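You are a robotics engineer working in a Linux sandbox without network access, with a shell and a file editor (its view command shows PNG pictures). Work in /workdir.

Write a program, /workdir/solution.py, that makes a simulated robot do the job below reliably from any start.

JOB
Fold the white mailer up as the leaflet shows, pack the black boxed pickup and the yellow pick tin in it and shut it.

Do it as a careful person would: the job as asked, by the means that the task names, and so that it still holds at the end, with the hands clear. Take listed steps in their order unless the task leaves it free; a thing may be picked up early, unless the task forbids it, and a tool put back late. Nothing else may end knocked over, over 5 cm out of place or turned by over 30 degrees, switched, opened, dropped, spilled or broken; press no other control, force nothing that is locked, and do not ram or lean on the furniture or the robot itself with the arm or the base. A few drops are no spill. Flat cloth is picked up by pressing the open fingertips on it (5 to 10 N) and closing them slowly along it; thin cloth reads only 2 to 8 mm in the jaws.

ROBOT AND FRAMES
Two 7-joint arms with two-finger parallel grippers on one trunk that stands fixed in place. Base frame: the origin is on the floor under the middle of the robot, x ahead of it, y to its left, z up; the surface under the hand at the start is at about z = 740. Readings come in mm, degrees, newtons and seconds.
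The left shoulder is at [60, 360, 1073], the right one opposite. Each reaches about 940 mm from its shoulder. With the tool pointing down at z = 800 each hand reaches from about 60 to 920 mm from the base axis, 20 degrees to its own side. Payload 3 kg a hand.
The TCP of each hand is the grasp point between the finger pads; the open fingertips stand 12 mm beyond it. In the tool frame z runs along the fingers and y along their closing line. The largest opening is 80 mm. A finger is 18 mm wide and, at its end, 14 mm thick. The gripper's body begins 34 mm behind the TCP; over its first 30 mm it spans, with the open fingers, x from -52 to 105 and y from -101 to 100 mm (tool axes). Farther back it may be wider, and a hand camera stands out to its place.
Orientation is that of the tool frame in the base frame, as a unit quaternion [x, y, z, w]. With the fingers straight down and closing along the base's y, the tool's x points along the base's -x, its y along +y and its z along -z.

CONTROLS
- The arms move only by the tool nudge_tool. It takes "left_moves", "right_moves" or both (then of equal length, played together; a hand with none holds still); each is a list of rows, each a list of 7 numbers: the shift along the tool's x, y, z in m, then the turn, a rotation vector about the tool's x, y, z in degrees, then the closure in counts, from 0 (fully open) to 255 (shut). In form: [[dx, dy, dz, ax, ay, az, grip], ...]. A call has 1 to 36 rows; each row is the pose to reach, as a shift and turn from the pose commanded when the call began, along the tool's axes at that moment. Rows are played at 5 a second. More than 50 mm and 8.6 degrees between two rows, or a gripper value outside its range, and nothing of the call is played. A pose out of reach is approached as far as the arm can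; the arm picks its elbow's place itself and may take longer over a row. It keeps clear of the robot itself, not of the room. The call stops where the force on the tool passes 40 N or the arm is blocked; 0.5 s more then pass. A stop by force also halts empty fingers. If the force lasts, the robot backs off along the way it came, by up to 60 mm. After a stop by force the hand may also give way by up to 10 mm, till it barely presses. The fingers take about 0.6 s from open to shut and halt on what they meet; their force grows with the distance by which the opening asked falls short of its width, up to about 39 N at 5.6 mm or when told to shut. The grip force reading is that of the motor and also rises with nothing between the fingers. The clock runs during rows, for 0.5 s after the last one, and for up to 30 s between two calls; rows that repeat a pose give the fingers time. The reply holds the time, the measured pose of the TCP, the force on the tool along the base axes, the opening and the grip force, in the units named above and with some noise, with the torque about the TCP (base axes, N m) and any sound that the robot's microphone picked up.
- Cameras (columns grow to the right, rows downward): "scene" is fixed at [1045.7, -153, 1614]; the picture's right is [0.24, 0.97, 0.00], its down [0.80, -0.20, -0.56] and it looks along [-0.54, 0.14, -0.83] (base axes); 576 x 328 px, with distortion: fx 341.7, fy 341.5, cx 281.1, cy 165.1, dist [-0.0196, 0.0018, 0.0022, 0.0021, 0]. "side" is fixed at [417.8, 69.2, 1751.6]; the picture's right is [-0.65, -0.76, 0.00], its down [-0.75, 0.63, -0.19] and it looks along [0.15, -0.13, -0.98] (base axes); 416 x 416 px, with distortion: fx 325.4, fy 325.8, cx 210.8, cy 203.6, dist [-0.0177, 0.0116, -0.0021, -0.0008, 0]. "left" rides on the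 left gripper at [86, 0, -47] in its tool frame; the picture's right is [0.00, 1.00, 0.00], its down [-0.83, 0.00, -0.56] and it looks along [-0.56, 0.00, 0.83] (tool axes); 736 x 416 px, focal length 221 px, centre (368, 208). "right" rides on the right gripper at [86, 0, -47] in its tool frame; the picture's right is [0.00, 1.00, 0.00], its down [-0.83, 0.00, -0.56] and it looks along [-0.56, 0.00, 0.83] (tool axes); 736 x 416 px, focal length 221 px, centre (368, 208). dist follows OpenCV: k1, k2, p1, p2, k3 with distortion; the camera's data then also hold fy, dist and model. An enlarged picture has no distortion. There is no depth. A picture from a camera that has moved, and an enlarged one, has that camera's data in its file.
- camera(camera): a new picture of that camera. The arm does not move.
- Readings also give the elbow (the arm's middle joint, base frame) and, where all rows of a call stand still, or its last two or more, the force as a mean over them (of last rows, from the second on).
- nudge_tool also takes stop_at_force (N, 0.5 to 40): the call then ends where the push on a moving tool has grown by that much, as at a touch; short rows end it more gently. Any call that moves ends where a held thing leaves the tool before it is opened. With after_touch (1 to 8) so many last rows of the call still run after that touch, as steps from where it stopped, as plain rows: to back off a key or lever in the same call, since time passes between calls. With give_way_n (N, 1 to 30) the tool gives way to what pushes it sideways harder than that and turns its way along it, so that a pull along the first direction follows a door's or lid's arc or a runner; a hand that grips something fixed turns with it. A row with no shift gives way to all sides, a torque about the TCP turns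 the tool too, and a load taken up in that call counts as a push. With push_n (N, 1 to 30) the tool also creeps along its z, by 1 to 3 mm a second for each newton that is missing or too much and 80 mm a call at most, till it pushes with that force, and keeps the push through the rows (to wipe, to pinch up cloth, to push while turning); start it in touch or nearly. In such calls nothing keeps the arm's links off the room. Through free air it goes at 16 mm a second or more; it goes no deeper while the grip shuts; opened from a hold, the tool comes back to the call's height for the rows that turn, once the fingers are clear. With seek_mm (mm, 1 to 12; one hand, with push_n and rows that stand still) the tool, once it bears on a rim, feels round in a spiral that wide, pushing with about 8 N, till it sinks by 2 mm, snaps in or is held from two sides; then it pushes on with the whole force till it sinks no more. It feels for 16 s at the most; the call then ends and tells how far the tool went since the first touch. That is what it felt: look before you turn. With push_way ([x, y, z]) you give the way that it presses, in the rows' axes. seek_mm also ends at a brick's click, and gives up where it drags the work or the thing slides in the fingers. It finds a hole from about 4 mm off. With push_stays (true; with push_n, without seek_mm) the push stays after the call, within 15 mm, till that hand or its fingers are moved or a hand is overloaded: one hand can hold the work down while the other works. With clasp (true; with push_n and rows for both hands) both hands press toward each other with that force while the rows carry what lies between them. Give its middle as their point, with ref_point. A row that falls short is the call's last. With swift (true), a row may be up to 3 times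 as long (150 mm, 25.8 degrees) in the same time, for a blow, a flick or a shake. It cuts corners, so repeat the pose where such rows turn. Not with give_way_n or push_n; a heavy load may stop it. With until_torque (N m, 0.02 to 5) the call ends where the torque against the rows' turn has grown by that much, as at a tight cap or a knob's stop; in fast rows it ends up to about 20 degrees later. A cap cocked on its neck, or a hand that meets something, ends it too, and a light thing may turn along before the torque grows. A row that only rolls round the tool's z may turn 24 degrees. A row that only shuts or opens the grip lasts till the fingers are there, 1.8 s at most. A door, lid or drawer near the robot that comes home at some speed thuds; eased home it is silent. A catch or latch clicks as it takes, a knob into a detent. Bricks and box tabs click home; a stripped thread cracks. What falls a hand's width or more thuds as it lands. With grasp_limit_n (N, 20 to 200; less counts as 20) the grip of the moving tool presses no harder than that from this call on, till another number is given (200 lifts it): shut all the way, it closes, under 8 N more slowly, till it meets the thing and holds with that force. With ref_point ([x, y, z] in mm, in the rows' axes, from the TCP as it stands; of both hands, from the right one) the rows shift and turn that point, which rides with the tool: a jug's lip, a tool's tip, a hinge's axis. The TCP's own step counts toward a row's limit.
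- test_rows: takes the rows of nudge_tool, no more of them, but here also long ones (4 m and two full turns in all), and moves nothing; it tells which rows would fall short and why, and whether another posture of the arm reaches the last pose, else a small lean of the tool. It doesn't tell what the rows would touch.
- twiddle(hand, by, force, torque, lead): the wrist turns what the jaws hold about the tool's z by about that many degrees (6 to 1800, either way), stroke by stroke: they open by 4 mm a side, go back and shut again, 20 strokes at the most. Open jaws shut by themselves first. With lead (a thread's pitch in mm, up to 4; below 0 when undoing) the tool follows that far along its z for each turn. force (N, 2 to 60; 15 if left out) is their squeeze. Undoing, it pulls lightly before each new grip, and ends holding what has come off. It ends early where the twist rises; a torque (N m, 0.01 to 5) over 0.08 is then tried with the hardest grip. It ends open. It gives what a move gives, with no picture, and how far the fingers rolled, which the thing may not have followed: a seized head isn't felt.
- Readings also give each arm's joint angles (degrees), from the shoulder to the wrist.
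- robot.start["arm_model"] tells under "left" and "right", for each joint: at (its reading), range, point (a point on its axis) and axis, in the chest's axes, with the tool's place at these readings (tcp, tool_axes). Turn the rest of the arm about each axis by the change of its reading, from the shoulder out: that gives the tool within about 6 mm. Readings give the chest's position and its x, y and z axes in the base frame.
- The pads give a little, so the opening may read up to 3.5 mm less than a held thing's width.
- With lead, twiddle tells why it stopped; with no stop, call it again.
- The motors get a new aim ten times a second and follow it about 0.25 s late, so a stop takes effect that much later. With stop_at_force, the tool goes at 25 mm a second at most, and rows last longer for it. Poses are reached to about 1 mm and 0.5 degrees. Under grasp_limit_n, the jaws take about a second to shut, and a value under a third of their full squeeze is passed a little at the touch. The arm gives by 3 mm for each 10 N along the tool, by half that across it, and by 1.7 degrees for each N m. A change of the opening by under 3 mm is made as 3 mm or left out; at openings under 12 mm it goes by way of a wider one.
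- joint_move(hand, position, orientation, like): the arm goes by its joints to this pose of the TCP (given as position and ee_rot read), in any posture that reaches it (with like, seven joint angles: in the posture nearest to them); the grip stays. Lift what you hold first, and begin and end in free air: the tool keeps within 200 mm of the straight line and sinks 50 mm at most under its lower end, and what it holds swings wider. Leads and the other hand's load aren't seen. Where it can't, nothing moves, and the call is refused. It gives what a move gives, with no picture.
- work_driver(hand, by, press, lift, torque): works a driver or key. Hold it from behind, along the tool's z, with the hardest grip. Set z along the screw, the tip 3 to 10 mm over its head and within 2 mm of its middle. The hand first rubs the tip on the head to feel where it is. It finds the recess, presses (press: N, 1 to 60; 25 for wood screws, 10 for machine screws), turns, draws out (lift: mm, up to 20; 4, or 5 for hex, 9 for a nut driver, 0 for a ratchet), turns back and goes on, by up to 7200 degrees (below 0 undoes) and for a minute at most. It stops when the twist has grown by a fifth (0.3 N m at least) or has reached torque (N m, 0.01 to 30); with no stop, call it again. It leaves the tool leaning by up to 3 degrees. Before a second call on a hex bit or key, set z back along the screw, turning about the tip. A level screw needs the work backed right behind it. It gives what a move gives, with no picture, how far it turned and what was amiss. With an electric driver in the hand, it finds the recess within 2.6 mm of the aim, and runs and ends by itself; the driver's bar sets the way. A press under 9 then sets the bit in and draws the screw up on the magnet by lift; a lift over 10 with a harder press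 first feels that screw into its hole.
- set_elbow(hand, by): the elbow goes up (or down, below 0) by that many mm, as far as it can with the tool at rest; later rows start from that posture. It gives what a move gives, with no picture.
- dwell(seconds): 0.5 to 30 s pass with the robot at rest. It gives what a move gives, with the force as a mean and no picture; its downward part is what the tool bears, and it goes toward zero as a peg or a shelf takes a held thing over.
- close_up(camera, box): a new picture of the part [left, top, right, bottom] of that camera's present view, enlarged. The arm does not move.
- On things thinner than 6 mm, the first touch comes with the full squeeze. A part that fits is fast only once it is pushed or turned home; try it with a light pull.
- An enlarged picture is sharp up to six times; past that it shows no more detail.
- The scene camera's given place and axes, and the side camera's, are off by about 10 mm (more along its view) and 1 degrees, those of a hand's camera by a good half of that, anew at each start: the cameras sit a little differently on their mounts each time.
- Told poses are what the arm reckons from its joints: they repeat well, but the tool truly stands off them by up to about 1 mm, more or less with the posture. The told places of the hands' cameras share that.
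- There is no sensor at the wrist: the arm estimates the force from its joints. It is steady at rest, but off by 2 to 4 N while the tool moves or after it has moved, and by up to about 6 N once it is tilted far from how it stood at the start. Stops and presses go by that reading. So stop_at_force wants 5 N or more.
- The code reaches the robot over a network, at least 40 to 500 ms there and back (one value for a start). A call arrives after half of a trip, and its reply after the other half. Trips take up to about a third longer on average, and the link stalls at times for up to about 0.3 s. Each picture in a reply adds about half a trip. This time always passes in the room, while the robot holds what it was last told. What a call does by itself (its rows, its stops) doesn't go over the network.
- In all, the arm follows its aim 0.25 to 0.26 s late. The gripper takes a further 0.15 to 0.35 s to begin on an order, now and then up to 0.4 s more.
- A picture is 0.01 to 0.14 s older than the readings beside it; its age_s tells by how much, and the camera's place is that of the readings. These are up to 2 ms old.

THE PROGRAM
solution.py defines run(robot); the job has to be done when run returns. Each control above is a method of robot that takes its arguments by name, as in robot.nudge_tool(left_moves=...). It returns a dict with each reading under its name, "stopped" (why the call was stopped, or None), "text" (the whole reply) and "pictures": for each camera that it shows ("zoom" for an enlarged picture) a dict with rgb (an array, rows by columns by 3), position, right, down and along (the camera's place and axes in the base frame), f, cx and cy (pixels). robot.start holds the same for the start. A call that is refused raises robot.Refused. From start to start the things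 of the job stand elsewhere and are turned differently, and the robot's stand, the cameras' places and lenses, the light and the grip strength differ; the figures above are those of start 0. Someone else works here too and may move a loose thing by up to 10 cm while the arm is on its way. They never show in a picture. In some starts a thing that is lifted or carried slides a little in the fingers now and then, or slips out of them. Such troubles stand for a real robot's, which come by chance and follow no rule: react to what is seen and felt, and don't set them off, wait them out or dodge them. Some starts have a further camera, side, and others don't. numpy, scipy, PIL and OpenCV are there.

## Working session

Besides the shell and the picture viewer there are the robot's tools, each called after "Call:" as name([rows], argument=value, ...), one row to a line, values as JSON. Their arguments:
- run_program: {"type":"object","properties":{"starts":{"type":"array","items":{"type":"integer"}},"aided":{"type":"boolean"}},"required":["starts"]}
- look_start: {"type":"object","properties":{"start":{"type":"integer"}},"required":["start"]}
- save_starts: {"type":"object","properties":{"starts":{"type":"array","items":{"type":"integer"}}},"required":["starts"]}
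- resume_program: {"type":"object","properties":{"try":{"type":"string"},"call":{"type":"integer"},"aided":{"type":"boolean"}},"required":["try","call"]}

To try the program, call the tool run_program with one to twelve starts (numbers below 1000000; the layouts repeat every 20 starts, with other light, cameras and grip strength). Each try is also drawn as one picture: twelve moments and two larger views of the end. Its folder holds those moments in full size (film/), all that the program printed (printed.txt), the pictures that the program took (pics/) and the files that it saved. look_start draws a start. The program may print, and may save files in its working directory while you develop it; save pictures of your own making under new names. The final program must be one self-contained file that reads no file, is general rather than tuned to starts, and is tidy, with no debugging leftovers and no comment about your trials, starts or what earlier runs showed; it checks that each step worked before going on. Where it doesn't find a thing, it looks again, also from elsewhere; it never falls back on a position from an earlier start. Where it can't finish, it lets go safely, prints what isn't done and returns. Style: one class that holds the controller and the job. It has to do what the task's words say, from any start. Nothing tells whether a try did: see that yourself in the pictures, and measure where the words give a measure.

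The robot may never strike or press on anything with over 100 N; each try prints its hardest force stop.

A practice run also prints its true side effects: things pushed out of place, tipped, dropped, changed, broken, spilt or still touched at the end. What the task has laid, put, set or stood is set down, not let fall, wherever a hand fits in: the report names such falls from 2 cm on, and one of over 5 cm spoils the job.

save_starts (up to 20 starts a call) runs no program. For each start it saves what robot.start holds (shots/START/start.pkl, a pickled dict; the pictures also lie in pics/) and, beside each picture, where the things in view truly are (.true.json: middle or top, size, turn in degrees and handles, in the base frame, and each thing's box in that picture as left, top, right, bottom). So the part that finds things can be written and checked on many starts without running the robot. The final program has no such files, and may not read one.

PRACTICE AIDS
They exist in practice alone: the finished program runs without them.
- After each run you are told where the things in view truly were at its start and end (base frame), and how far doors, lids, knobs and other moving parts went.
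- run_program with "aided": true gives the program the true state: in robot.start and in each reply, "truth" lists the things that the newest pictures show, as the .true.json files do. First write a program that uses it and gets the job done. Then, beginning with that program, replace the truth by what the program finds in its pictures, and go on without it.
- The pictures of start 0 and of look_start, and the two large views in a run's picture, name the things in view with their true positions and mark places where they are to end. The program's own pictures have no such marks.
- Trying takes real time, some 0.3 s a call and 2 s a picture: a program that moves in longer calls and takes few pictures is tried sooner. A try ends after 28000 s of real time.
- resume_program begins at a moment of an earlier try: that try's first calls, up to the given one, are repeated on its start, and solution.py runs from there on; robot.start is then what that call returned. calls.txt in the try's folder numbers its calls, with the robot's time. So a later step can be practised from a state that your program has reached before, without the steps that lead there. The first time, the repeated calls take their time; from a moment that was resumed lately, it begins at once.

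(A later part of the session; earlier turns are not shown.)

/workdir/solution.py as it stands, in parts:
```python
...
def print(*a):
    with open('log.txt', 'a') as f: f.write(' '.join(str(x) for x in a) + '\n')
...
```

Call:
run_program(starts=[29,32,33,34,24,30,38,20], aided=true)

```text
start 29: the program ran to its end; ended at 591 s after 258 calls; force stops 0; side effects: none; picture: runs/101_start29/film.png
truly, at the start (base frame, mm): white mailer middle [553.0, 79.0, 741.0], turned -104.0 degrees; black boxed pickup middle [640.0, 369.0, 749.0], turned 36.0 degrees; white mailer inside top [557.0, 78.0, 743.0], turned -104.0 degrees; yellow pick tin middle [644.0, -305.0, 748.0], turned -75.0 degrees; white mailer left front ear middle [500.0, 205.0, 741.0], turned to -0.0 degrees (shut 90.0, open 0.0); white mailer left wall top middle [589.0, 226.0, 741.0], turned to 0.0 degrees (shut 90.0, open 0.0); white mailer left inner wall middle [597.0, 257.0, 741.0], turned to 0.0 degrees (shut 90.0, open 0.0); white mailer left outer wall middle [581.0, 194.0, 741.0], turned to -0.0 degrees (shut 90.0, open 0.0); white mailer right inner wall middle [508.0, -98.0, 741.0], turned to 0.0 degrees (shut 90.0, open 0.0); white mailer front wall middle [472.0, 99.0, 741.0], turned to 0.0 degrees (shut 90.0, open 0.0); white mailer left back ear middle [659.0, 165.0, 741.0], turned to 0.0 degrees (shut 90.0, open 0.0); white mailer right wall top middle [516.0, -67.0, 741.0], turned to 0.0 degrees (shut 90.0, open 0.0); white mailer right outer wall middle [524.0, -35.0, 741.0], turned to -0.0 degrees (shut 90.0, open 0.0); white mailer right front ear middle [447.0, -6.0, 741.0], turned to -0.0 degrees (shut 90.0, open 0.0); white mailer right back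 ear middle [606.0, -46.0, 741.0], turned to 0.0 degrees (shut 90.0, open 0.0); white mailer back wall middle [634.0, 59.0, 741.0], turned to -0.0 degrees (shut 90.0, open 0.0)
truly, at the end (base frame, mm): white mailer middle [501.0, -131.0, 742.0], turned -120.0 degrees; black boxed pickup middle [640.0, 369.0, 749.0], turned 36.0 degrees; white mailer inside top [504.0, -133.0, 743.0], turned -120.0 degrees; yellow pick tin middle [644.0, -305.0, 748.0], turned -75.0 degrees; white mailer tuck flap middle [565.0, -169.0, 928.0], turned to 17.6 degrees (shut 90.0, open 0.0); white mailer right lid wing middle [516.0, -254.0, 851.0], turned to -0.0 degrees (shut 90.0, open 0.0); white mailer lid middle [566.0, -169.0, 851.0], turned to 10.2 degrees (shut 90.0, open 0.0); white mailer left lid wing middle [615.0, -84.0, 851.0], turned to -0.0 degrees (shut 90.0, open 0.0); white mailer right back ear middle [499.0, -256.0, 769.0], turned to -0.1 degrees (shut 90.0, open 0.0); white mailer left front ear middle [486.0, 3.0, 753.0], turned to 0.3 degrees (shut 90.0, open 0.0); white mailer back wall middle [554.0, -162.0, 770.0], turned to 74.1 degrees (shut 90.0, open 0.0); white mailer right wall top middle [425.0, -261.0, 742.0], turned to -0.0 degrees (shut 90.0, open 0.0); white mailer right inner wall middle [409.0, -289.0, 742.0], turned to 0.0 degrees (shut 90.0, open 0.0); white mailer left wall top middle [576.0, 0.0, 742.0], turned to 0.2 degrees (shut 90.0, open 0.0); white mailer left inner wall middle [593.0, 28.0, 742.0], turned to 0.2 degrees (shut 90.0, open 0.0); white mailer right outer wall middle [441.0, -233.0, 742.0], turned to 0.2 degrees (shut 90.0, open 0.0)
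truly, parts that move: white mailer left front ear turns from 90 (shut) to 0 (open) degrees: -0 at the start, -0 to 0.3 on the way, 0.3 at the end; white mailer left wall top turns from 90 (shut) to 0 (open) degrees: 0 at the start, -0.1 to 1 on the way, 0.2 at the end; white mailer left inner wall turns from 90 (shut) to 0 (open) degrees: 0 at the start, 0 to 0.9 on the way, 0.2 at the end; white mailer left outer wall turns from 90 (shut) to 0 (open) degrees: -0 at the start, -0.8 to 2.2 on the way, -0.3 at the end; white mailer right inner wall turns from 90 (shut) to 0 (open) degrees: 0 at the start, 0 to 0.1 on the way, 0 at the end; white mailer front wall turns from 90 (shut) to 0 (open) degrees: 0 at the start, 0 to 53.3 on the way, 22.3 at the end; white mailer left back ear turns from 90 (shut) to 0 (open) degrees: 0 at the start, 0 to 1.4 on the way, 0.1 at the end; white mailer right wall top turns from 90 (shut) to 0 (open) degrees: 0 at the start, -0.1 to 0 on the way, -0 at the end

start 32: the program ran to its end; ended at 1668 s after 674 calls; force stops 8, the hardest at 54 N; side effects: none; picture: runs/101_start32/film.png
truly, at the start (base frame, mm): white mailer middle [326.0, -136.0, 741.0], turned -96.0 degrees; black boxed pickup middle [449.0, 160.0, 749.0], turned -12.0 degrees; white mailer inside top [330.0, -136.0, 743.0], turned -96.0 degrees; yellow pick tin middle [430.0, -504.0, 748.0], turned -117.0 degrees; mailer leaflet middle [786.0, -195.0, 873.0], turned -92.0 degrees; white mailer left lid wing middle [501.0, -54.0, 741.0], turned to 0.0 degrees (shut 90.0, open 0.0); white mailer tuck flap middle [569.0, -159.0, 741.0], turned to -0.0 degrees (shut 90.0, open 0.0); white mailer right inner wall middle [309.0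, -318.0, 741.0], turned to 0.0 degrees (shut 90.0, open 0.0); white mailer right back ear middle [398.0, -252.0, 741.0], turned to 0.0 degrees (shut 90.0, open 0.0); white mailer right wall top middle [312.0, -286.0, 741.0], turned to 0.0 degrees (shut 90.0, open 0.0); white mailer right lid wing middle [482.0, -250.0, 741.0], turned to 0.0 degrees (shut 90.0, open 0.0); white mailer right outer wall middle [315.0, -253.0, 741.0], turned to -0.0 degrees (shut 90.0, open 0.0); white mailer lid middle [491.0, -152.0, 741.0], turned to -0.0 degrees (shut 90.0, open 0.0); white mailer left back ear middle [418.0, -36.0, 741.0], turned to 0.0 degrees (shut 90.0, open 0.0); white mailer right front ear middle [234.0, -236.0, 741.0], turned to -0.0 degrees (shut 90.0, open 0.0); napkin middle [932.0, 212.0, 758.0], its own corners [[956.0, 321.0, 741.0], [912.0, 239.0, 742.0], [896.0, 80.0, 741.0], [984.0, 189.0, 741.0]], 26% lying open
truly, at the end (base frame, mm): white mailer middle [453.0, -136.0, 741.0], turned -88.0 degrees; black boxed pickup middle [460.0, -107.0, 752.0], turned 2.0 degrees; white mailer inside top [457.0, -136.0, 743.0], turned -88.0 degrees; white mailer left wall top middle [451.0, -51.0, 801.0], turned to 86.6 degrees (shut 90.0, open 0.0); white mailer right wall top middle [455.0, -222.0, 801.0], turned to 88.2 degrees (shut 90.0, open 0.0); white mailer left lid wing middle [452.0, -59.0, 777.0], turned to 89.0 degrees (shut 90.0, open 0.0); white mailer left outer wall middle [451.0, -48.0, 771.0], turned to 89.5 degrees (shut 90.0, open 0.0); white mailer right lid wing middle [456.0, -214.0, 777.0], turned to 89.0 degrees (shut 90.0, open 0.0); white mailer right outer wall middle [455.0, -225.0, 771.0], turned to 89.5 degrees (shut 90.0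, open 0.0); white mailer left inner wall middle [451.0, -55.0, 772.0], turned to 92.7 degrees (shut 90.0, open 0.0); white mailer left front ear middle [420.0, -52.0, 770.0], turned to 89.5 degrees (shut 90.0, open 0.0); white mailer right back ear middle [485.0, -221.0, 769.0], turned to 89.5 degrees (shut 90.0, open 0.0); white mailer right inner wall middle [455.0, -218.0, 772.0], turned to 91.1 degrees (shut 90.0, open 0.0); white mailer left back ear middle [480.0, -51.0, 769.0], turned to 89.5 degrees (shut 90.0, open 0.0); white mailer right front ear middle [424.0, -222.0, 770.0], turned to 89.5 degrees (shut 90.0, open 0.0); white mailer lid middle [453.0, -136.0, 798.0], turned to 91.2 degrees (shut 90.0, open 0.0)
truly, parts that move: white mailer left lid wing turns from 90 (shut) to 0 (open) degrees: 0 at the start, 0 to 148.1 on the way, 89 at the end; white mailer tuck flap turns from 90 (shut) to 0 (open) degrees: -0 at the start, -0 to 144 on the way, 88.4 at the end; white mailer right inner wall turns from 90 (shut) to 0 (open) degrees: 0 at the start, 0 to 136.6 on the way, 91.1 at the end; white mailer right back ear turns from 90 (shut) to 0 (open) degrees: 0 at the start, -24.3 to 145 on the way, 89.5 at the end; white mailer right wall top turns from 90 (shut) to 0 (open) degrees: 0 at the start, -5.6 to 89.5 on the way, 88.2 at the end; white mailer right lid wing turns from 90 (shut) to 0 (open) degrees: 0 at the start, 0 to 146.6 on the way, 89 at the end; white mailer right outer wall turns from 90 (shut) to 0 (open) degrees: -0 at the start, -2.1 to 90.6 on the way, 89.5 at the end; white mailer lid turns from 90 (shut) to 0 (open) degrees: -0 at the start, -1.5 to 91.2 on the way, 91.2 at the end

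start 33: the program ran to its end; ended at 1494 s after 540 calls; force stops 0; side effects: none; picture: runs/101_start33/film.png
truly, at the start (base frame, mm): white mailer middle [387.0, -48.0, 741.0], turned -63.0 degrees; black boxed pickup middle [454.0, 294.0, 749.0], turned -133.0 degrees; white mailer inside top [390.0, -46.0, 743.0], turned -63.0 degrees; yellow pick tin middle [404.0, -318.0, 748.0], turned -84.0 degrees; white mailer left lid wing middle [491.0, 114.0, 741.0], turned to 0.0 degrees (shut 90.0, open 0.0); white mailer left back ear middle [412.0, 86.0, 741.0], turned to 0.0 degrees (shut 90.0, open 0.0); white mailer lid middle [535.0, 26.0, 741.0], turned to -0.0 degrees (shut 90.0, open 0.0); white mailer tuck flap middle [605.0, 61.0, 741.0], turned to -0.0 degrees (shut 90.0, open 0.0); white mailer back wall middle [462.0, -11.0, 741.0], turned to -0.0 degrees (shut 90.0, open 0.0); white mailer left outer wall middle [334.0, 57.0, 741.0], turned to -0.0 degrees (shut 90.0, open 0.0); white mailer left wall top middle [319.0, 87.0, 741.0], turned to 0.0 degrees (shut 90.0, open 0.0); white mailer left inner wall middle [305.0, 116.0, 741.0], turned to 0.0 degrees (shut 90.0, open 0.0); white mailer right inner wall middle [469.0, -212.0, 741.0], turned to 0.0 degrees (shut 90.0, open 0.0); white mailer right lid wing middle [579.0, -62.0, 741.0], turned to 0.0 degrees (shut 90.0, open 0.0); white mailer right wall top middle [454.0, -183.0, 741.0], turned to 0.0 degrees (shut 90.0, open 0.0); white mailer right back ear middle [509.0, -109.0, 741.0], turned to 0.0 degrees (shut 90.0, open 0.0)
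truly, at the end (base frame, mm): white mailer middle [448.0, -30.0, 741.0], turned -89.0 degrees; black boxed pickup middle [449.0, -1.0, 752.0], turned 0.0 degrees; white mailer inside top [452.0, -30.0, 743.0], turned -89.0 degrees; yellow pick tin middle [444.0, -57.0, 751.0], turned -174.0 degrees; white mailer left wall top middle [447.0, 55.0, 801.0], turned to 87.7 degrees (shut 90.0, open 0.0); white mailer right wall top middle [449.0, -115.0, 801.0], turned to 87.8 degrees (shut 90.0, open 0.0); white mailer left lid wing middle [448.0, 48.0, 777.0], turned to 89.0 degrees (shut 90.0, open 0.0); white mailer left outer wall middle [447.0, 59.0, 771.0], turned to 89.5 degrees (shut 90.0, open 0.0); white mailer left front ear middle [417.0, 55.0, 770.0], turned to 89.5 degrees (shut 90.0, open 0.0); white mailer left inner wall middle [447.0, 52.0, 772.0], turned to 91.6 degrees (shut 90.0, open 0.0); white mailer right lid wing middle [450.0, -107.0, 777.0], turned to 89.0 degrees (shut 90.0, open 0.0); white mailer right outer wall middle [449.0, -118.0, 771.0], turned to 89.5 degrees (shut 90.0, open 0.0); white mailer right back ear middle [479.0, -115.0, 769.0], turned to 89.5 degrees (shut 90.0, open 0.0); white mailer right inner wall middle [449.0, -111.0, 772.0], turned to 91.5 degrees (shut 90.0, open 0.0); white mailer left back ear middle [477.0, 56.0, 769.0], turned to 89.5 degrees (shut 90.0, open 0.0); white mailer right front ear middle [418.0, -115.0, 770.0], turned to 89.5 degrees (shut 90.0, open 0.0)
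truly, parts that move: white mailer left lid wing turns from 90 (shut) to 0 (open) degrees: 0 at the start, 0 to 148.6 on the way, 89 at the end; white mailer left back ear turns from 90 (shut) to 0 (open) degrees: 0 at the start, -22 to 143 on the way, 89.5 at the end; white mailer lid turns from 90 (shut) to 0 (open) degrees: -0 at the start, -0.3 to 91.4 on the way, 91.4 at the end; white mailer tuck flap turns from 90 (shut) to 0 (open) degrees: -0 at the start, -0 to 139.2 on the way, 88.2 at the end; white mailer back wall turns from 90 (shut) to 0 (open) degrees: -0 at the start, -0.2 to 145.7 on the way, 91.2 at the end; white mailer left outer wall turns from 90 (shut) to 0 (open) degrees: -0 at the start, -2.1 to 90.6 on the way, 89.5 at the end; white mailer left wall top turns from 90 (shut) to 0 (open) degrees: 0 at the start, -5.6 to 89 on the way, 87.7 at the end; white mailer left inner wall turns from 90 (shut) to 0 (open) degrees: 0 at the start, 0 to 137.5 on the way, 91.6 at the end

start 34: the program ran to its end; ended at 1639 s after 638 calls; force stops 0; side effects: none; picture: runs/101_start34/film.png
truly, at the start (base frame, mm): white mailer middle [383.0, -221.0, 741.0], turned -79.0 degrees; black boxed pickup middle [414.0, 122.0, 749.0], turned -39.0 degrees; white mailer inside top [387.0, -220.0, 743.0], turned -79.0 degrees; yellow pick tin middle [399.0, -518.0, 748.0], turned -103.0 degrees; white mailer left back ear middle [442.0, -99.0, 741.0], turned to 0.0 degrees (shut 90.0, open 0.0); white mailer left lid wing middle [526.0, -92.0, 741.0], turned to 0.0 degrees (shut 90.0, open 0.0); white mailer left outer wall middle [360.0, -106.0, 741.0], turned to -0.0 degrees (shut 90.0, open 0.0); white mailer left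 wall top middle [353.0, -73.0, 741.0], turned to 0.0 degrees (shut 90.0, open 0.0); white mailer back wall middle [465.0, -205.0, 741.0], turned to -0.0 degrees (shut 90.0, open 0.0); white mailer lid middle [545.0, -189.0, 741.0], turned to -0.0 degrees (shut 90.0, open 0.0); white mailer left inner wall middle [347.0, -42.0, 741.0], turned to 0.0 degrees (shut 90.0, open 0.0); white mailer tuck flap middle [622.0, -173.0, 741.0], turned to -0.0 degrees (shut 90.0, open 0.0); white mailer left front ear middle [281.0, -131.0, 741.0], turned to -0.0 degrees (shut 90.0, open 0.0); white mailer right lid wing middle [565.0, -285.0, 741.0], turned to 0.0 degrees (shut 90.0, open 0.0); white mailer right inner wall middle [419.0, -401.0, 741.0], turned to 0.0 degrees (shut 90.0, open 0.0); white mailer right back ear middle [485.0, -312.0, 741.0], turned to 0.0 degrees (shut 90.0, open 0.0)
truly, at the end (base frame, mm): white mailer middle [453.0, -209.0, 741.0], turned -88.0 degrees; black boxed pickup middle [459.0, -181.0, 752.0], turned 1.0 degrees; white mailer inside top [457.0, -209.0, 743.0], turned -88.0 degrees; yellow pick tin middle [449.0, -234.0, 751.0], turned -58.0 degrees; white mailer left wall top middle [450.0, -123.0, 801.0], turned to 87.2 degrees (shut 90.0, open 0.0); white mailer right wall top middle [456.0, -294.0, 801.0], turned to 88.3 degrees (shut 90.0, open 0.0); white mailer left lid wing middle [451.0, -131.0, 777.0], turned to 89.0 degrees (shut 90.0, open 0.0); white mailer left outer wall middle [450.0, -120.0, 771.0], turned to 89.5 degrees (shut 90.0, open 0.0); white mailer left inner wall middle [450.0, -127.0, 772.0], turned to 92.1 degrees (shut 90.0, open 0.0); white mailer left front ear middle [420.0, -125.0, 770.0], turned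 to 89.5 degrees (shut 90.0, open 0.0); white mailer right lid wing middle [456.0, -286.0, 777.0], turned to 89.0 degrees (shut 90.0, open 0.0); white mailer right outer wall middle [456.0, -297.0, 771.0], turned to 89.5 degrees (shut 90.0, open 0.0); white mailer right back ear middle [485.0, -293.0, 769.0], turned to 89.5 degrees (shut 90.0, open 0.0); white mailer left back ear middle [480.0, -123.0, 769.0], turned to 89.5 degrees (shut 90.0, open 0.0); white mailer right inner wall middle [455.0, -290.0, 772.0], turned to 91.0 degrees (shut 90.0, open 0.0); white mailer right front ear middle [425.0, -295.0, 770.0], turned to 89.5 degrees (shut 90.0, open 0.0)
truly, parts that move: white mailer left back ear turns from 90 (shut) to 0 (open) degrees: 0 at the start, -20.6 to 143.2 on the way, 89.5 at the end; white mailer left lid wing turns from 90 (shut) to 0 (open) degrees: 0 at the start, -0.4 to 148 on the way, 89 at the end; white mailer left outer wall turns from 90 (shut) to 0 (open) degrees: -0 at the start, -2.1 to 90.6 on the way, 89.5 at the end; white mailer left wall top turns from 90 (shut) to 0 (open) degrees: 0 at the start, -5.6 to 88.6 on the way, 87.2 at the end; white mailer back wall turns from 90 (shut) to 0 (open) degrees: -0 at the start, -0.2 to 145.1 on the way, 91.2 at the end; white mailer lid turns from 90 (shut) to 0 (open) degrees: -0 at the start, -1.3 to 91.3 on the way, 91.3 at the end; white mailer left inner wall turns from 90 (shut) to 0 (open) degrees: 0 at the start, 0 to 137.5 on the way, 92.1 at the end; white mailer tuck flap turns from 90 (shut) to 0 (open) degrees: -0 at the start, -0 to 145.9 on the way, 88.2 at the end

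start 24: the program ran to its end; ended at 1523 s after 603 calls; force stops 2, the hardest at 40 N; side effects: none; picture: runs/101_start24/film.png
truly, at the start (base frame, mm): white mailer middle [379.0, 7.0, 741.0], turned -36.0 degrees; black boxed pickup middle [352.0, 351.0, 749.0], turned 10.0 degrees; white mailer inside top [381.0, 10.0, 743.0], turned -36.0 degrees; yellow pick tin middle [411.0, -299.0, 748.0], turned -122.0 degrees; white mailer right inner wall middle [527.0, -101.0, 741.0], turned to 0.0 degrees (shut 90.0, open 0.0); white mailer tuck flap middle [522.0, 204.0, 741.0], turned to -0.0 degrees (shut 90.0, open 0.0); white mailer right wall top middle [501.0, -82.0, 741.0], turned to 0.0 degrees (shut 90.0, open 0.0); white mailer right front ear middle [418.0, -124.0, 741.0], turned to -0.0 degrees (shut 90.0, open 0.0); white mailer right outer wall middle [474.0, -63.0, 741.0], turned to -0.0 degrees (shut 90.0, open 0.0); white mailer lid middle [476.0, 141.0, 741.0], turned to -0.0 degrees (shut 90.0, open 0.0); white mailer right lid wing middle [556.0, 83.0, 741.0], turned to 0.0 degrees (shut 90.0, open 0.0); mailer leaflet middle [739.0, -20.0, 873.0], turned -97.0 degrees; white mailer right back ear middle [515.0, 9.0, 741.0], turned to 0.0 degrees (shut 90.0, open 0.0); white mailer left lid wing middle [397.0, 199.0, 741.0], turned to 0.0 degrees (shut 90.0, open 0.0); white mailer front wall middle [330.0, -60.0, 741.0], turned to 0.0 degrees (shut 90.0, open 0.0); white mailer back wall middle [428.0, 74.0, 741.0], turned to -0.0 degrees (shut 90.0, open 0.0)
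truly, at the end (base frame, mm): white mailer middle [426.0, 1.0, 741.0], turned -87.0 degrees; black boxed pickup middle [427.0, 30.0, 752.0], turned -177.0 degrees; white mailer inside top [430.0, 1.0, 743.0], turned -87.0 degrees; yellow pick tin middle [421.0, -24.0, 751.0], turned -119.0 degrees; white mailer left wall top middle [422.0, 86.0, 801.0], turned to 87.7 degrees (shut 90.0, open 0.0); white mailer right wall top middle [431.0, -84.0, 801.0], turned to 87.8 degrees (shut 90.0, open 0.0); white mailer left lid wing middle [423.0, 78.0, 777.0], turned to 89.0 degrees (shut 90.0, open 0.0); white mailer left outer wall middle [421.0, 89.0, 771.0], turned to 89.5 degrees (shut 90.0, open 0.0); white mailer right lid wing middle [431.0, -76.0, 777.0], turned to 89.0 degrees (shut 90.0, open 0.0); white mailer right outer wall middle [431.0, -87.0, 771.0], turned to 89.5 degrees (shut 90.0, open 0.0); white mailer left inner wall middle [422.0, 82.0, 772.0], turned to 91.6 degrees (shut 90.0, open 0.0); white mailer left front ear middle [391.0, 84.0, 770.0], turned to 89.5 degrees (shut 90.0, open 0.0); white mailer right back ear middle [461.0, -82.0, 769.0], turned to 89.5 degrees (shut 90.0, open 0.0); white mailer right inner wall middle [431.0, -80.0, 772.0], turned to 91.5 degrees (shut 90.0, open 0.0); white mailer left back ear middle [451.0, 88.0, 769.0], turned to 89.5 degrees (shut 90.0, open 0.0); white mailer right front ear middle [400.0, -86.0, 770.0], turned to 89.5 degrees (shut 90.0, open 0.0)
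truly, parts that move: white mailer right inner wall turns from 90 (shut) to 0 (open) degrees: 0 at the start, 0 to 137.3 on the way, 91.5 at the end; white mailer tuck flap turns from 90 (shut) to 0 (open) degrees: -0 at the start, -0 to 141.1 on the way, 88.3 at the end; white mailer right wall top turns from 90 (shut) to 0 (open) degrees: 0 at the start, -5.4 to 89.1 on the way, 87.8 at the end; white mailer right front ear turns from 90 (shut) to 0 (open) degrees: -0 at the start, -27.8 to 150.6 on the way, 89.5 at the end; white mailer right outer wall turns from 90 (shut) to 0 (open) degrees: -0 at the start, -1.9 to 90.6 on the way, 89.5 at the end; white mailer lid turns from 90 (shut) to 0 (open) degrees: -0 at the start, -0.1 to 91.3 on the way, 91.3 at the end; white mailer right lid wing turns from 90 (shut) to 0 (open) degrees: 0 at the start, 0 to 146 on the way, 89 at the end; white mailer right back ear turns from 90 (shut) to 0 (open) degrees: 0 at the start, -23.1 to 144 on the way, 89.5 at the end

start 30: the program ran to its end; ended at 1409 s after 577 calls; force stops 3, the hardest at 55 N; side effects: none; picture: runs/101_start30/film.png
truly, at the start (base frame, mm): white mailer middle [365.0, -65.0, 741.0], turned -88.0 degrees; black boxed pickup middle [401.0, 261.0, 749.0], turned -76.0 degrees; white mailer inside top [369.0, -65.0, 743.0], turned -88.0 degrees; yellow pick tin middle [391.0, -375.0, 748.0], turned -94.0 degrees; white mailer left lid wing middle [528.0, 39.0, 741.0], turned to 0.0 degrees (shut 90.0, open 0.0); white mailer left back ear middle [444.0, 46.0, 741.0], turned to 0.0 degrees (shut 90.0, open 0.0); white mailer lid middle [531.0, -59.0, 741.0], turned to -0.0 degrees (shut 90.0, open 0.0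); white mailer back wall middle [449.0, -62.0, 741.0], turned to -0.0 degrees (shut 90.0, open 0.0); white mailer left wall top middle [361.0, 86.0, 741.0], turned to 0.0 degrees (shut 90.0, open 0.0); white mailer left outer wall middle [362.0, 53.0, 741.0], turned to -0.0 degrees (shut 90.0, open 0.0); white mailer left inner wall middle [360.0, 118.0, 741.0], turned to 0.0 degrees (shut 90.0, open 0.0); white mailer right lid wing middle [534.0, -158.0, 741.0], turned to 0.0 degrees (shut 90.0, open 0.0); white mailer tuck flap middle [609.0, -57.0, 741.0], turned to -0.0 degrees (shut 90.0, open 0.0); mailer leaflet middle [736.0, -120.0, 873.0], turned -92.0 degrees; white mailer right back ear middle [451.0, -171.0, 741.0], turned to 0.0 degrees (shut 90.0, open 0.0); white mailer right inner wall middle [371.0, -248.0, 741.0], turned to 0.0 degrees (shut 90.0, open 0.0)
truly, at the end (base frame, mm): white mailer middle [434.0, -32.0, 741.0], turned -89.0 degrees; black boxed pickup middle [401.0, 261.0, 749.0], turned -76.0 degrees; white mailer inside top [438.0, -32.0, 743.0], turned -89.0 degrees; yellow pick tin middle [391.0, -375.0, 748.0], turned -94.0 degrees; white mailer right lid wing middle [510.0, -128.0, 852.0], turned to 1.3 degrees (shut 90.0, open 0.0); white mailer tuck flap middle [511.0, -30.0, 928.0], turned to 20.1 degrees (shut 90.0, open 0.0); white mailer left lid wing middle [505.0, 69.0, 852.0], turned to 0.0 degrees (shut 90.0, open 0.0); white mailer lid middle [508.0, -30.0, 851.0], turned to 2.0 degrees (shut 90.0, open 0.0); white mailer right back ear middle [473.0, -118.0, 774.0], turned to 83.8 degrees (shut 90.0, open 0.0); white mailer left front ear middle [401.0, 53.0, 770.0], turned to 89.8 degrees (shut 90.0, open 0.0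); white mailer left inner wall middle [430.0, 151.0, 748.0], turned to 12.5 degrees (shut 90.0, open 0.0); white mailer right inner wall middle [439.0, -214.0, 748.0], turned to 12.6 degrees (shut 90.0, open 0.0); white mailer left back ear middle [468.0, 56.0, 774.0], turned to 84.6 degrees (shut 90.0, open 0.0); white mailer right front ear middle [406.0, -118.0, 770.0], turned to 88.1 degrees (shut 90.0, open 0.0); white mailer left wall top middle [431.0, 119.0, 742.0], turned to -1.3 degrees (shut 90.0, open 0.0); white mailer right wall top middle [438.0, -182.0, 742.0], turned to -1.2 degrees (shut 90.0, open 0.0)
truly, parts that move: white mailer left lid wing turns from 90 (shut) to 0 (open) degrees: 0 at the start, 0 to 0 on the way, 0 at the end; white mailer left back ear turns from 90 (shut) to 0 (open) degrees: 0 at the start, -22.8 to 143.1 on the way, 84.6 at the end; white mailer lid turns from 90 (shut) to 0 (open) degrees: -0 at the start, -0.1 to 14.6 on the way, 2 at the end; white mailer back wall turns from 90 (shut) to 0 (open) degrees: -0 at the start, -0 to 146 on the way, 79 at the end; white mailer left wall top turns from 90 (shut) to 0 (open) degrees: 0 at the start, -5.4 to 6 on the way, -1.3 at the end; white mailer left outer wall turns from 90 (shut) to 0 (open) degrees: -0 at the start, -2 to 2.6 on the way, 0.4 at the end; white mailer left inner wall turns from 90 (shut) to 0 (open) degrees: 0 at the start, 0 to 41.7 on the way, 12.5 at the end; white mailer right lid wing turns from 90 (shut) to 0 (open) degrees: 0 at the start, 0 to 1.4 on the way, 1.3 at the end

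start 38: the program ran to its end; ended at 1839 s after 726 calls; force stops 10, the hardest at 64 N; side effects: none; picture: runs/101_start38/film.png
truly, at the start (base frame, mm): white mailer middle [327.0, -69.0, 741.0], turned -102.0 degrees; black boxed pickup middle [364.0, 270.0, 749.0], turned -23.0 degrees; white mailer inside top [331.0, -70.0, 743.0], turned -102.0 degrees; yellow pick tin middle [400.0, -388.0, 748.0], turned -109.0 degrees; white mailer right lid wing middle [468.0, -201.0, 741.0], turned to 0.0 degrees (shut 90.0, open 0.0); white mailer right back ear middle [384.0, -193.0, 741.0], turned to 0.0 degrees (shut 90.0, open 0.0); white mailer left lid wing middle [510.0, -8.0, 741.0], turned to 0.0 degrees (shut 90.0, open 0.0); white mailer lid middle [489.0, -105.0, 741.0], turned to -0.0 degrees (shut 90.0, open 0.0); white mailer tuck flap middle [565.0, -121.0, 741.0], turned to -0.0 degrees (shut 90.0, open 0.0); white mailer left back ear middle [431.0, 19.0, 741.0], turned to 0.0 degrees (shut 90.0, open 0.0); mailer leaflet middle [739.0, -80.0, 873.0], turned -84.0 degrees; white mailer left inner wall middle [366.0, 109.0, 741.0], turned to 0.0 degrees (shut 90.0, open 0.0); white mailer back wall middle [409.0, -87.0, 741.0], turned to -0.0 degrees (shut 90.0, open 0.0); white mailer right wall top middle [295.0, -217.0, 741.0], turned to 0.0 degrees (shut 90.0, open 0.0); white mailer right inner wall middle [288.0, -248.0, 741.0], turned to 0.0 degrees (shut 90.0, open 0.0); white mailer right outer wall middle [302.0, -185.0, 741.0], turned to -0.0 degrees (shut 90.0, open 0.0)
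truly, at the end (base frame, mm): white mailer middle [487.0, -43.0, 741.0], turned -86.0 degrees; black boxed pickup middle [481.0, -17.0, 752.0], turned 10.0 degrees; white mailer inside top [491.0, -42.0, 743.0], turned -86.0 degrees; yellow pick tin middle [462.0, -67.0, 751.0], turned -66.0 degrees; white mailer right lid wing middle [549.0, -137.0, 853.0], turned to 0.4 degrees (shut 90.0, open 0.0); white mailer tuck flap middle [525.0, -40.0, 922.0], turned to 50.2 degrees (shut 90.0, open 0.0); white mailer left lid wing middle [536.0, 60.0, 853.0], turned to 0.7 degrees (shut 90.0, open 0.0); white mailer lid middle [543.0, -39.0, 853.0], turned to -1.0 degrees (shut 90.0, open 0.0); white mailer left wall top middle [481.0, 42.0, 801.0], turned to 87.7 degrees (shut 90.0, open 0.0); white mailer right wall top middle [492.0, -128.0, 801.0], turned to 87.8 degrees (shut 90.0, open 0.0); white mailer left outer wall middle [481.0, 46.0, 771.0], turned to 89.5 degrees (shut 90.0, open 0.0); white mailer left back ear middle [511.0, 44.0, 770.0], turned to 89.5 degrees (shut 90.0, open 0.0); white mailer left inner wall middle [481.0, 39.0, 772.0], turned to 91.6 degrees (shut 90.0, open 0.0); white mailer right back ear middle [523.0, -125.0, 770.0], turned to 89.5 degrees (shut 90.0, open 0.0); white mailer right outer wall middle [493.0, -131.0, 771.0], turned to 89.5 degrees (shut 90.0, open 0.0); white mailer left front ear middle [451.0, 40.0, 770.0], turned to 89.5 degrees (shut 90.0, open 0.0)
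truly, parts that move: white mailer right lid wing turns from 90 (shut) to 0 (open) degrees: 0 at the start, 0 to 0.4 on the way, 0.4 at the end; white mailer right back ear turns from 90 (shut) to 0 (open) degrees: 0 at the start, -22.2 to 140.9 on the way, 89.5 at the end; white mailer left lid wing turns from 90 (shut) to 0 (open) degrees: 0 at the start, 0 to 0.7 on the way, 0.7 at the end; white mailer lid turns from 90 (shut) to 0 (open) degrees: -0 at the start, -3.4 to 15.9 on the way, -1 at the end; white mailer tuck flap turns from 90 (shut) to 0 (open) degrees: -0 at the start, -0 to 66 on the way, 50.2 at the end; white mailer left back ear turns from 90 (shut) to 0 (open) degrees: 0 at the start, -22.2 to 141.1 on the way, 89.5 at the end; white mailer left inner wall turns from 90 (shut) to 0 (open) degrees: 0 at the start, 0 to 131.6 on the way, 91.6 at the end; white mailer back wall turns from 90 (shut) to 0 (open) degrees: -0 at the start, -0 to 145.7 on the way, 89.2 at the end

start 20: the program ran to its end; ended at 1604 s after 608 calls; force stops 0; side effects: none; picture: runs/101_start20/film.png
truly, at the start (base frame, mm): white mailer middle [512.0, 15.0, 741.0], turned -53.0 degrees; black boxed pickup middle [607.0, 293.0, 749.0], turned 22.0 degrees; white mailer inside top [516.0, 17.0, 743.0], turned -53.0 degrees; yellow pick tin middle [607.0, -341.0, 748.0], turned -54.0 degrees; white mailer left back ear middle [512.0, 151.0, 741.0], turned to 0.0 degrees (shut 90.0, open 0.0); white mailer left outer wall middle [441.0, 108.0, 741.0], turned to -0.0 degrees (shut 90.0, open 0.0); white mailer left wall top middle [421.0, 134.0, 741.0], turned to 0.0 degrees (shut 90.0, open 0.0); white mailer left lid wing middle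 [584.0, 194.0, 741.0], turned to 0.0 degrees (shut 90.0, open 0.0); white mailer left inner wall middle [401.0, 160.0, 741.0], turned to 0.0 degrees (shut 90.0, open 0.0); white mailer right front ear middle [513.0, -122.0, 741.0], turned to -0.0 degrees (shut 90.0, open 0.0); white mailer back wall middle [579.0, 65.0, 741.0], turned to -0.0 degrees (shut 90.0, open 0.0); white mailer lid middle [644.0, 115.0, 741.0], turned to -0.0 degrees (shut 90.0, open 0.0); white mailer right inner wall middle [624.0, -131.0, 741.0], turned to 0.0 degrees (shut 90.0, open 0.0); white mailer right wall top middle [604.0, -105.0, 741.0], turned to 0.0 degrees (shut 90.0, open 0.0); white mailer left front ear middle [381.0, 51.0, 741.0], turned to -0.0 degrees (shut 90.0, open 0.0); white mailer right outer wall middle [584.0, -79.0, 741.0], turned to -0.0 degrees (shut 90.0, open 0.0)
truly, at the end (base frame, mm): white mailer middle [453.0, -20.0, 741.0], turned -91.0 degrees; black boxed pickup middle [456.0, 10.0, 752.0], turned -2.0 degrees; white mailer inside top [457.0, -20.0, 743.0], turned -91.0 degrees; white mailer left wall top middle [455.0, 65.0, 801.0], turned to 87.4 degrees (shut 90.0, open 0.0); white mailer right wall top middle [452.0, -105.0, 801.0], turned to 87.7 degrees (shut 90.0, open 0.0); white mailer left lid wing middle [455.0, 57.0, 777.0], turned to 89.0 degrees (shut 90.0, open 0.0); white mailer left outer wall middle [455.0, 69.0, 771.0], turned to 89.5 degrees (shut 90.0, open 0.0); white mailer left front ear middle [424.0, 66.0, 770.0], turned to 89.5 degrees (shut 90.0, open 0.0); white mailer right lid wing middle [453.0, -97.0, 777.0], turned to 89.0 degrees (shut 90.0, open 0.0); white mailer right outer wall middle [452.0, -108.0, 771.0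], turned to 89.5 degrees (shut 90.0, open 0.0); white mailer right back ear middle [481.0, -106.0, 769.0], turned to 89.5 degrees (shut 90.0, open 0.0); white mailer left inner wall middle [455.0, 61.0, 772.0], turned to 91.9 degrees (shut 90.0, open 0.0); white mailer right inner wall middle [452.0, -101.0, 772.0], turned to 91.6 degrees (shut 90.0, open 0.0); white mailer left back ear middle [484.0, 65.0, 769.0], turned to 89.5 degrees (shut 90.0, open 0.0); white mailer right front ear middle [421.0, -105.0, 770.0], turned to 89.5 degrees (shut 90.0, open 0.0); white mailer lid middle [454.0, -20.0, 798.0], turned to 91.2 degrees (shut 90.0, open 0.0)
truly, parts that move: white mailer left back ear turns from 90 (shut) to 0 (open) degrees: 0 at the start, -23.4 to 141.6 on the way, 89.5 at the end; white mailer left outer wall turns from 90 (shut) to 0 (open) degrees: -0 at the start, -2 to 90.6 on the way, 89.5 at the end; white mailer left wall top turns from 90 (shut) to 0 (open) degrees: 0 at the start, -5.4 to 88.8 on the way, 87.4 at the end; white mailer left lid wing turns from 90 (shut) to 0 (open) degrees: 0 at the start, 0 to 148.9 on the way, 89 at the end; white mailer left inner wall turns from 90 (shut) to 0 (open) degrees: 0 at the start, 0 to 136.6 on the way, 91.9 at the end; white mailer right front ear turns from 90 (shut) to 0 (open) degrees: -0 at the start, -18.3 to 150.8 on the way, 89.5 at the end; white mailer back wall turns from 90 (shut) to 0 (open) degrees: -0 at the start, -0.1 to 146.2 on the way, 91.3 at the end; white mailer lid turns from 90 (shut) to 0 (open) degrees: -0 at the start, -1.5 to 91.3 on the way, 91.2 at the end
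```

```bash
cd /workdir; cp solution.py /workdir/dev/good_101_see.py; cp -r src dev/src_101; cat > dev/lg.sh <<'E'
#!/bin/sh
# compact log view: dev/lg.sh run [all]; without 'all' the look lines are cut short
python3 - "$@" <<'P'
import sys,re
out=''
for l in open(f'/workdir/runs/{sys.argv[1]}/log.txt'):
    l=l.strip()
    if l.startswith('Interrupted: stopped in row'): continue
    if l[0]=='>' and len(sys.argv)<3:
        l=re.sub(r' ERR \[[^]]*\] \S+',lambda m:m.group(0) if max(abs(float(x)) for x in re.findall(r'-?\d+\.\d*',m.group(0)))>3.3 else '',l); l=re.sub(r' [LR][BF]E:(-?\d+)!','',l)
    if l.startswith('latch') and len(sys.argv)<3: continue
    if l.startswith('items') and 'MISS' not in l and len(sys.argv)<3 and max([abs(float(x)) for x in re.findall(r'-?\d+\.\d*',l)]+[0])<9: continue
    l=l.replace('fold_','').replace('inner wall','IW').replace('tuck flap','TF').replace(' (the readings are from after the stop)','').replace('heard: ','')
    out+=('\n' if l[0]=='#' and len(out.split('\n')[-1])>110 else ' ')+l[:150]
print(out)
P
E
for s in 29 30 38; do echo "== $s"; dev/lg.sh 101_start$s; done
```

```text
== 29
 >1 551,83,-104  q1.00 ERR [-1.5  3.9] 0.0 >2 552,79,-104  q1.00 table 431..849 (card 419..830) None #17 slide [519. -90.] >5 523,-77,-90  q1.00
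#42 slide [519. -90.] >6 522,-90,-90  q1.00 #67 curl TF >7 518,-89,-90 TF=4 q1.00 #85 curl TF >8 512,-89,-90 TF=16 q1.00
#103 slide [519. -90.] >9 519,-90,-90  q1.00 #128 crease_front_wall >10 519,-90,-90 FW=20 q0.24 BAD ERR [-5.  0.] 18.5 >11 491,-119,-124 FW=8 q0.81 >12 491,-120,-123 BW=7 LBE=4 RBE=3 q0.96 BW:1!
#159 crease_front_wall >13 491,-120,-123 FW=18 lid=-3 q0.96 FW:22! BW:-0! #181 back_wall SHORT 190 right hand out of reach, approached as far as the arm can: row 23 (row 23: the arm would meet the other arm; short by 3.0 mm and 0.0 degrees Interrupted: a pose was out of reach SHORT 191 right hand out of reach, approached as far as the arm can: row 2 (row 2: the arm would meet the other arm; short by 8.0 mm and 0.0 degrees) >14 499,-130,-120 FW=22 BW=59 lid=10 RBE=1 q0.99
#201 back_wall SHORT 209 right hand out of reach, approached as far as the arm can: row 27 (row 27: the arm would meet the other arm; short by 3.0 mm and 0.0 degrees Interrupted: a pose was out of reach >15 499,-131,-120 BW=69 q0.88
#220 back_wall SHORT 228 right hand out of reach, approached as far as the arm can: row 24 (row 24: the arm would meet the other arm; short by 10.0 mm and 0.0 degree Interrupted: a pose was out of reach >16 499,-131,-120 lid=15 RLW=3 q0.85 lid:10!
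#239 back_wall SHORT 247 right hand out of reach, approached as far as the arm can: row 23 (row 23: the arm would meet the other arm; short by 9.0 mm and 0.0 degrees Interrupted: a pose was out of reach >17 500,-132,-120 lid=17 RLW=6 q0.83 BW:74! lid:10! RLW:-0! Not done: the back wall is not folded; the mailer is not packed and shut. END 591 s cpu 25
== 30
 >1 362,-69,-87  q0.98 ERR [-3.5 -4.5] 0.8 >2 366,-67,-88  q0.98 table 250..632 (card 250..642) [array([647.4,  93.2]), array([ 632.7, -326.5])]
#17 slide [309.4 -50. ] STOP 23 row 7 (right hand):  40 N (t >5 367,-68,-88  q1.00 #34 slide [309.4 -50. ] >6 318,-52,-89  q1.00
#59 slide [309.4 -50. ] >7 313,-51,-89  q1.00 #84 curl TF >8 311,-51,-89 TF=8 q1.00 #102 curl TF >9 307,-50,-89 TF=20 q1.00
#120 slide [329.4 -60. ] >10 322,-58,-90  q1.00 #145 slide [329.4 -60. ] >11 328,-59,-90  q1.00 #170 crease_front_wall >12 326,-59,-90 FW=20 q1.00
#192 back_wall >13 325,-59,-91 BW=81 lid=13 TF=18 LBE=-4 RLW=4 q0.86 lid:3! #223 slide [457.4 -60. ] >15 449,-62,-89 BW=24 lid=16 RLW=14 q0.56 lid:3! RLW:0!
#248 front_wall STOP 254 row 8 (right hand):  55 N (t >16 449,-62,-89 BW=69 lid=23 TF=48 LBE=-0 LLW=17 RLW=7 q0.69 lid:3! TF:20! LLW:0! RLW:1!
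#265 front_wall >17 449,-62,-89 FW=87 q0.52 BAD lid:3! TF:20! LLW:0! RLW:1! >18 449,-62,-89  q0.51 BAD lid:3! TF:20! LLW:0! RLW:1! >19 451,-63,-89 BW=21 LBE=6 q0.57 lid:3! TF:20! LLW:0! RLW:1!
#300 curl left IW >21 452,-69,-89 BW=81 lid=4 TF=57 LFE=-13 LBE=-10 LLW=0 LIW=10 RFE=-13 RBE=-9 RLW=3 q0.92 TF:20!
#320 curl left IW >22 452,-69,-89 LIW=18 q0.53 BAD TF:20! >23 452,-69,-89  q0.53 BAD TF:20! >24 452,-69,-89  q0.51 BAD TF:20! >25 452,-69,-89  q0.50 BAD TF:20! >26 453,-73,-89 TF=54 q0.87 TF:20!
#358 curl right IW >27 452,-70,-89 BW=34 lid=0 LBE=-13 RIW=9 q0.55 TF:20! #378 curl right IW >28 452,-69,-89 BW=81 lid=3 TF=20 LBE=-10 RIW=21 q0.92 RLW:1!
#398 ear right back >29 451,-68,-89 BW=35 LBE=-13 LIW=8 RBE=25 RLW=6 q0.56 LIW:12! RLW:1! #417 ear right back >30 451,-69,-89 BW=74 TF=-28 LBE=-10 RBE=84 RLW=2 q0.79 TF:20! LIW:12!
#436 ear right front >31 450,-69,-89 BW=56 lid=-23 TF=-10 LBE=-1 LLW=39 LWT=3 RFE=88 RBE=93 RLW=9 q0.60 lid:2! TF:20! LLW:0! LWT:-1! LIW:12! RLW:1!
#457 ear left back >32 450,-69,-89 lid=-27 LBE=90 RLW=6 RIW=7 q0.61 lid:2! TF:20! LLW:0! LWT:-1! LIW:12! RLW:1! RIW:12!
#477 ear left front STOP 484 row 12 (left hand):  43 N (t >33 441,-34,-89 BW=80 lid=-17 TF=-5 LFE=-9 LBE=85 LLW=17 LWT=0 RBE=86 RLW=14 q0.69 lid:2! TF:20! LLW:0! LIW:12! RLW:1!
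#496 ear left front >34 439,-33,-89 lid=-0 TF=-48 LFE=92 LLW=1 LOW=3 RLW=3 q0.72 TF:20! LIW:12! RIW:13! #523 roll_wall left Interrupted: no arm gets there >36 438,-34,-89  q0.72 TF:20! LIW:12! RIW:13!
#538 roll_wall left Interrupted: no arm gets there >37 438,-34,-89 TF=-50 q0.73 TF:20! LIW:12! RIW:13! #551 roll_wall left Interrupted: no arm gets there >38 436,-34,-89  q0.73 TF:20! LIW:12! RIW:13!
#564 roll_wall left Interrupted: no arm gets there >39 434,-34,-89 TF=-46 q0.75 TF:20! LIW:12! RIW:13! Not done: the left side wall is not latched; the mailer is not packed and shut. END 1408 s cpu 104
== 38
 >1 327,-69,-102  q1.00 >2 327,-69,-103  q1.00 table 183..621 (card 197..605) [array([621.6, 118.8]), array([ 665.5, -298.9])]
#17 slide [297.9 -20. ] STOP 26 row 2 (right hand):  64 N (t >5 322,-62,-101  q1.00 #37 slide [297.9 -20. ] STOP 45 row 3 (right hand):  54 N (t >6 322,-62,-101  q1.00
#56 slide [297.9 -20. ] STOP 65 row 3 (right hand):  56 N (t >7 318,-55,-99  q1.00 #76 slide [297.9 -20. ] STOP 84 row 3 (right hand):  42 N (t >8 318,-53,-99  q1.00
#95 slide [297.9 -20. ] STOP 103 row 4 (right hand):  40 N (t >9 315,-50,-98  q1.00 #114 slide [297.9 -20. ] STOP 122 row 3 (right hand):  42 N (t >10 315,-50,-98  q1.00
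#133 slide [297.9 -20. ] STOP 142 row 2 (right hand):  48 N (t >11 312,-45,-97  q1.00 #153 slide [297.9 -20. ] STOP 161 row 3 (right hand):  41 N (t >12 311,-43,-97  q1.00
#172 curl TF >13 307,-43,-97 TF=4 q1.00 #190 curl TF >14 301,-42,-97 TF=17 q1.00 #208 crease_front_wall >15 300,-43,-97 FW=20 q1.00
#230 back_wall >16 300,-44,-97 BW=87 lid=5 TF=20 LBE=-9 RBE=-3 q0.88 #261 slide [445.9 -40. ] STOP 269 row 3 (right hand):  40 N (t ROUTE right 19 [55.3 -6.7 17.8] >18 301,-45,-97 BW=74 lid=3 TF=23 RBE=-9 q0.80 TF:66!
#280 slide [445.9 -40. ] >19 431,-43,-94  q0.73 TF:64! #305 front_wall >20 438,-44,-92 FW=86 BW=50 LFE=-8 LBE=-1 RFE=-8 q0.59 TF:64!
#331 curl left IW >22 439,-50,-92 BW=45 TF=31 LLW=-6 LIW=10 q0.56 TF:64! LLW:0! #351 curl left IW >23 439,-51,-92 BW=74 TF=64 LBE=-10 LLW=-0 LIW=20 q0.93
#371 curl right IW >24 440,-46,-92 RIW=15 q0.90 #391 curl right IW >25 440,-45,-92 RIW=24 q0.89 #409 ear right back >26 440,-44,-92 BW=78 LIW=9 RBE=85 q0.91
#429 ear right front >27 438,-45,-93 RFE=89 q0.85 #450 ear left back >28 438,-45,-93 LBE=83 RIW=11 q0.93 #470 ear left front >29 436,-45,-93 LFE=91 q0.84
#497 roll_wall left click, click >31 438,-51,-90 FW=90 BW=88 TF=51 LOW=89 LWT=90 LIW=90 q0.79 #533 roll_wall right click, click >32 442,-44,-94 BW=90 lid=-2 ROW=90 RWT=90 RIW=88 q0.82
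#575 pack pick tin STOP 582 row 4 (right hand): the arm was blocked (arm near the robot's body); >35 442,-44,-94  q0.78
#601 pack pick tin >39 442,-44,-94  q0.43 BAD TF:66! >40 442,-44,-94  q0.36 BAD TF:66! >41 442,-44,-94  q0.43 BAD TF:66! >42 442,-44,-94  q0.32 BAD TF:66! >43 463,-45,-88 lid=1 TF=66 LIW=87 q0.93 LIW:92! inside44 pick tin True
#650 pack pickup >47 463,-45,-88  q0.42 BAD TF:61! LIW:92! >48 463,-45,-88  q0.37 BAD TF:61! LIW:92! >49 463,-45,-88  q0.46 BAD TF:61! >50 463,-45,-88  q0.35 BAD TF:61! >51 471,-40,-93 TF=61 q0.91 inside52 pickup True
#693 wing left STOP 696 row 3 (right hand):  40 N (t ROUTE right 7 [ 30.6 -53.9 106.5] >53 471,-40,-93  q0.49 BAD TF:50! >54 471,-40,-93  q0.39 BAD TF:50! >55 471,-40,-93  q0.42 BAD TF:50! >56 471,-40,-93  q0.31 BAD TF:50! >57 471,-40,-93  q0.43 BAD TF:50! >58 471,-40,-93  q0.37 BAD TF:50! Not done: the mailer is not to be seen as it should be; the mailer is not packed and shut. END 1831 s cpu 122
```

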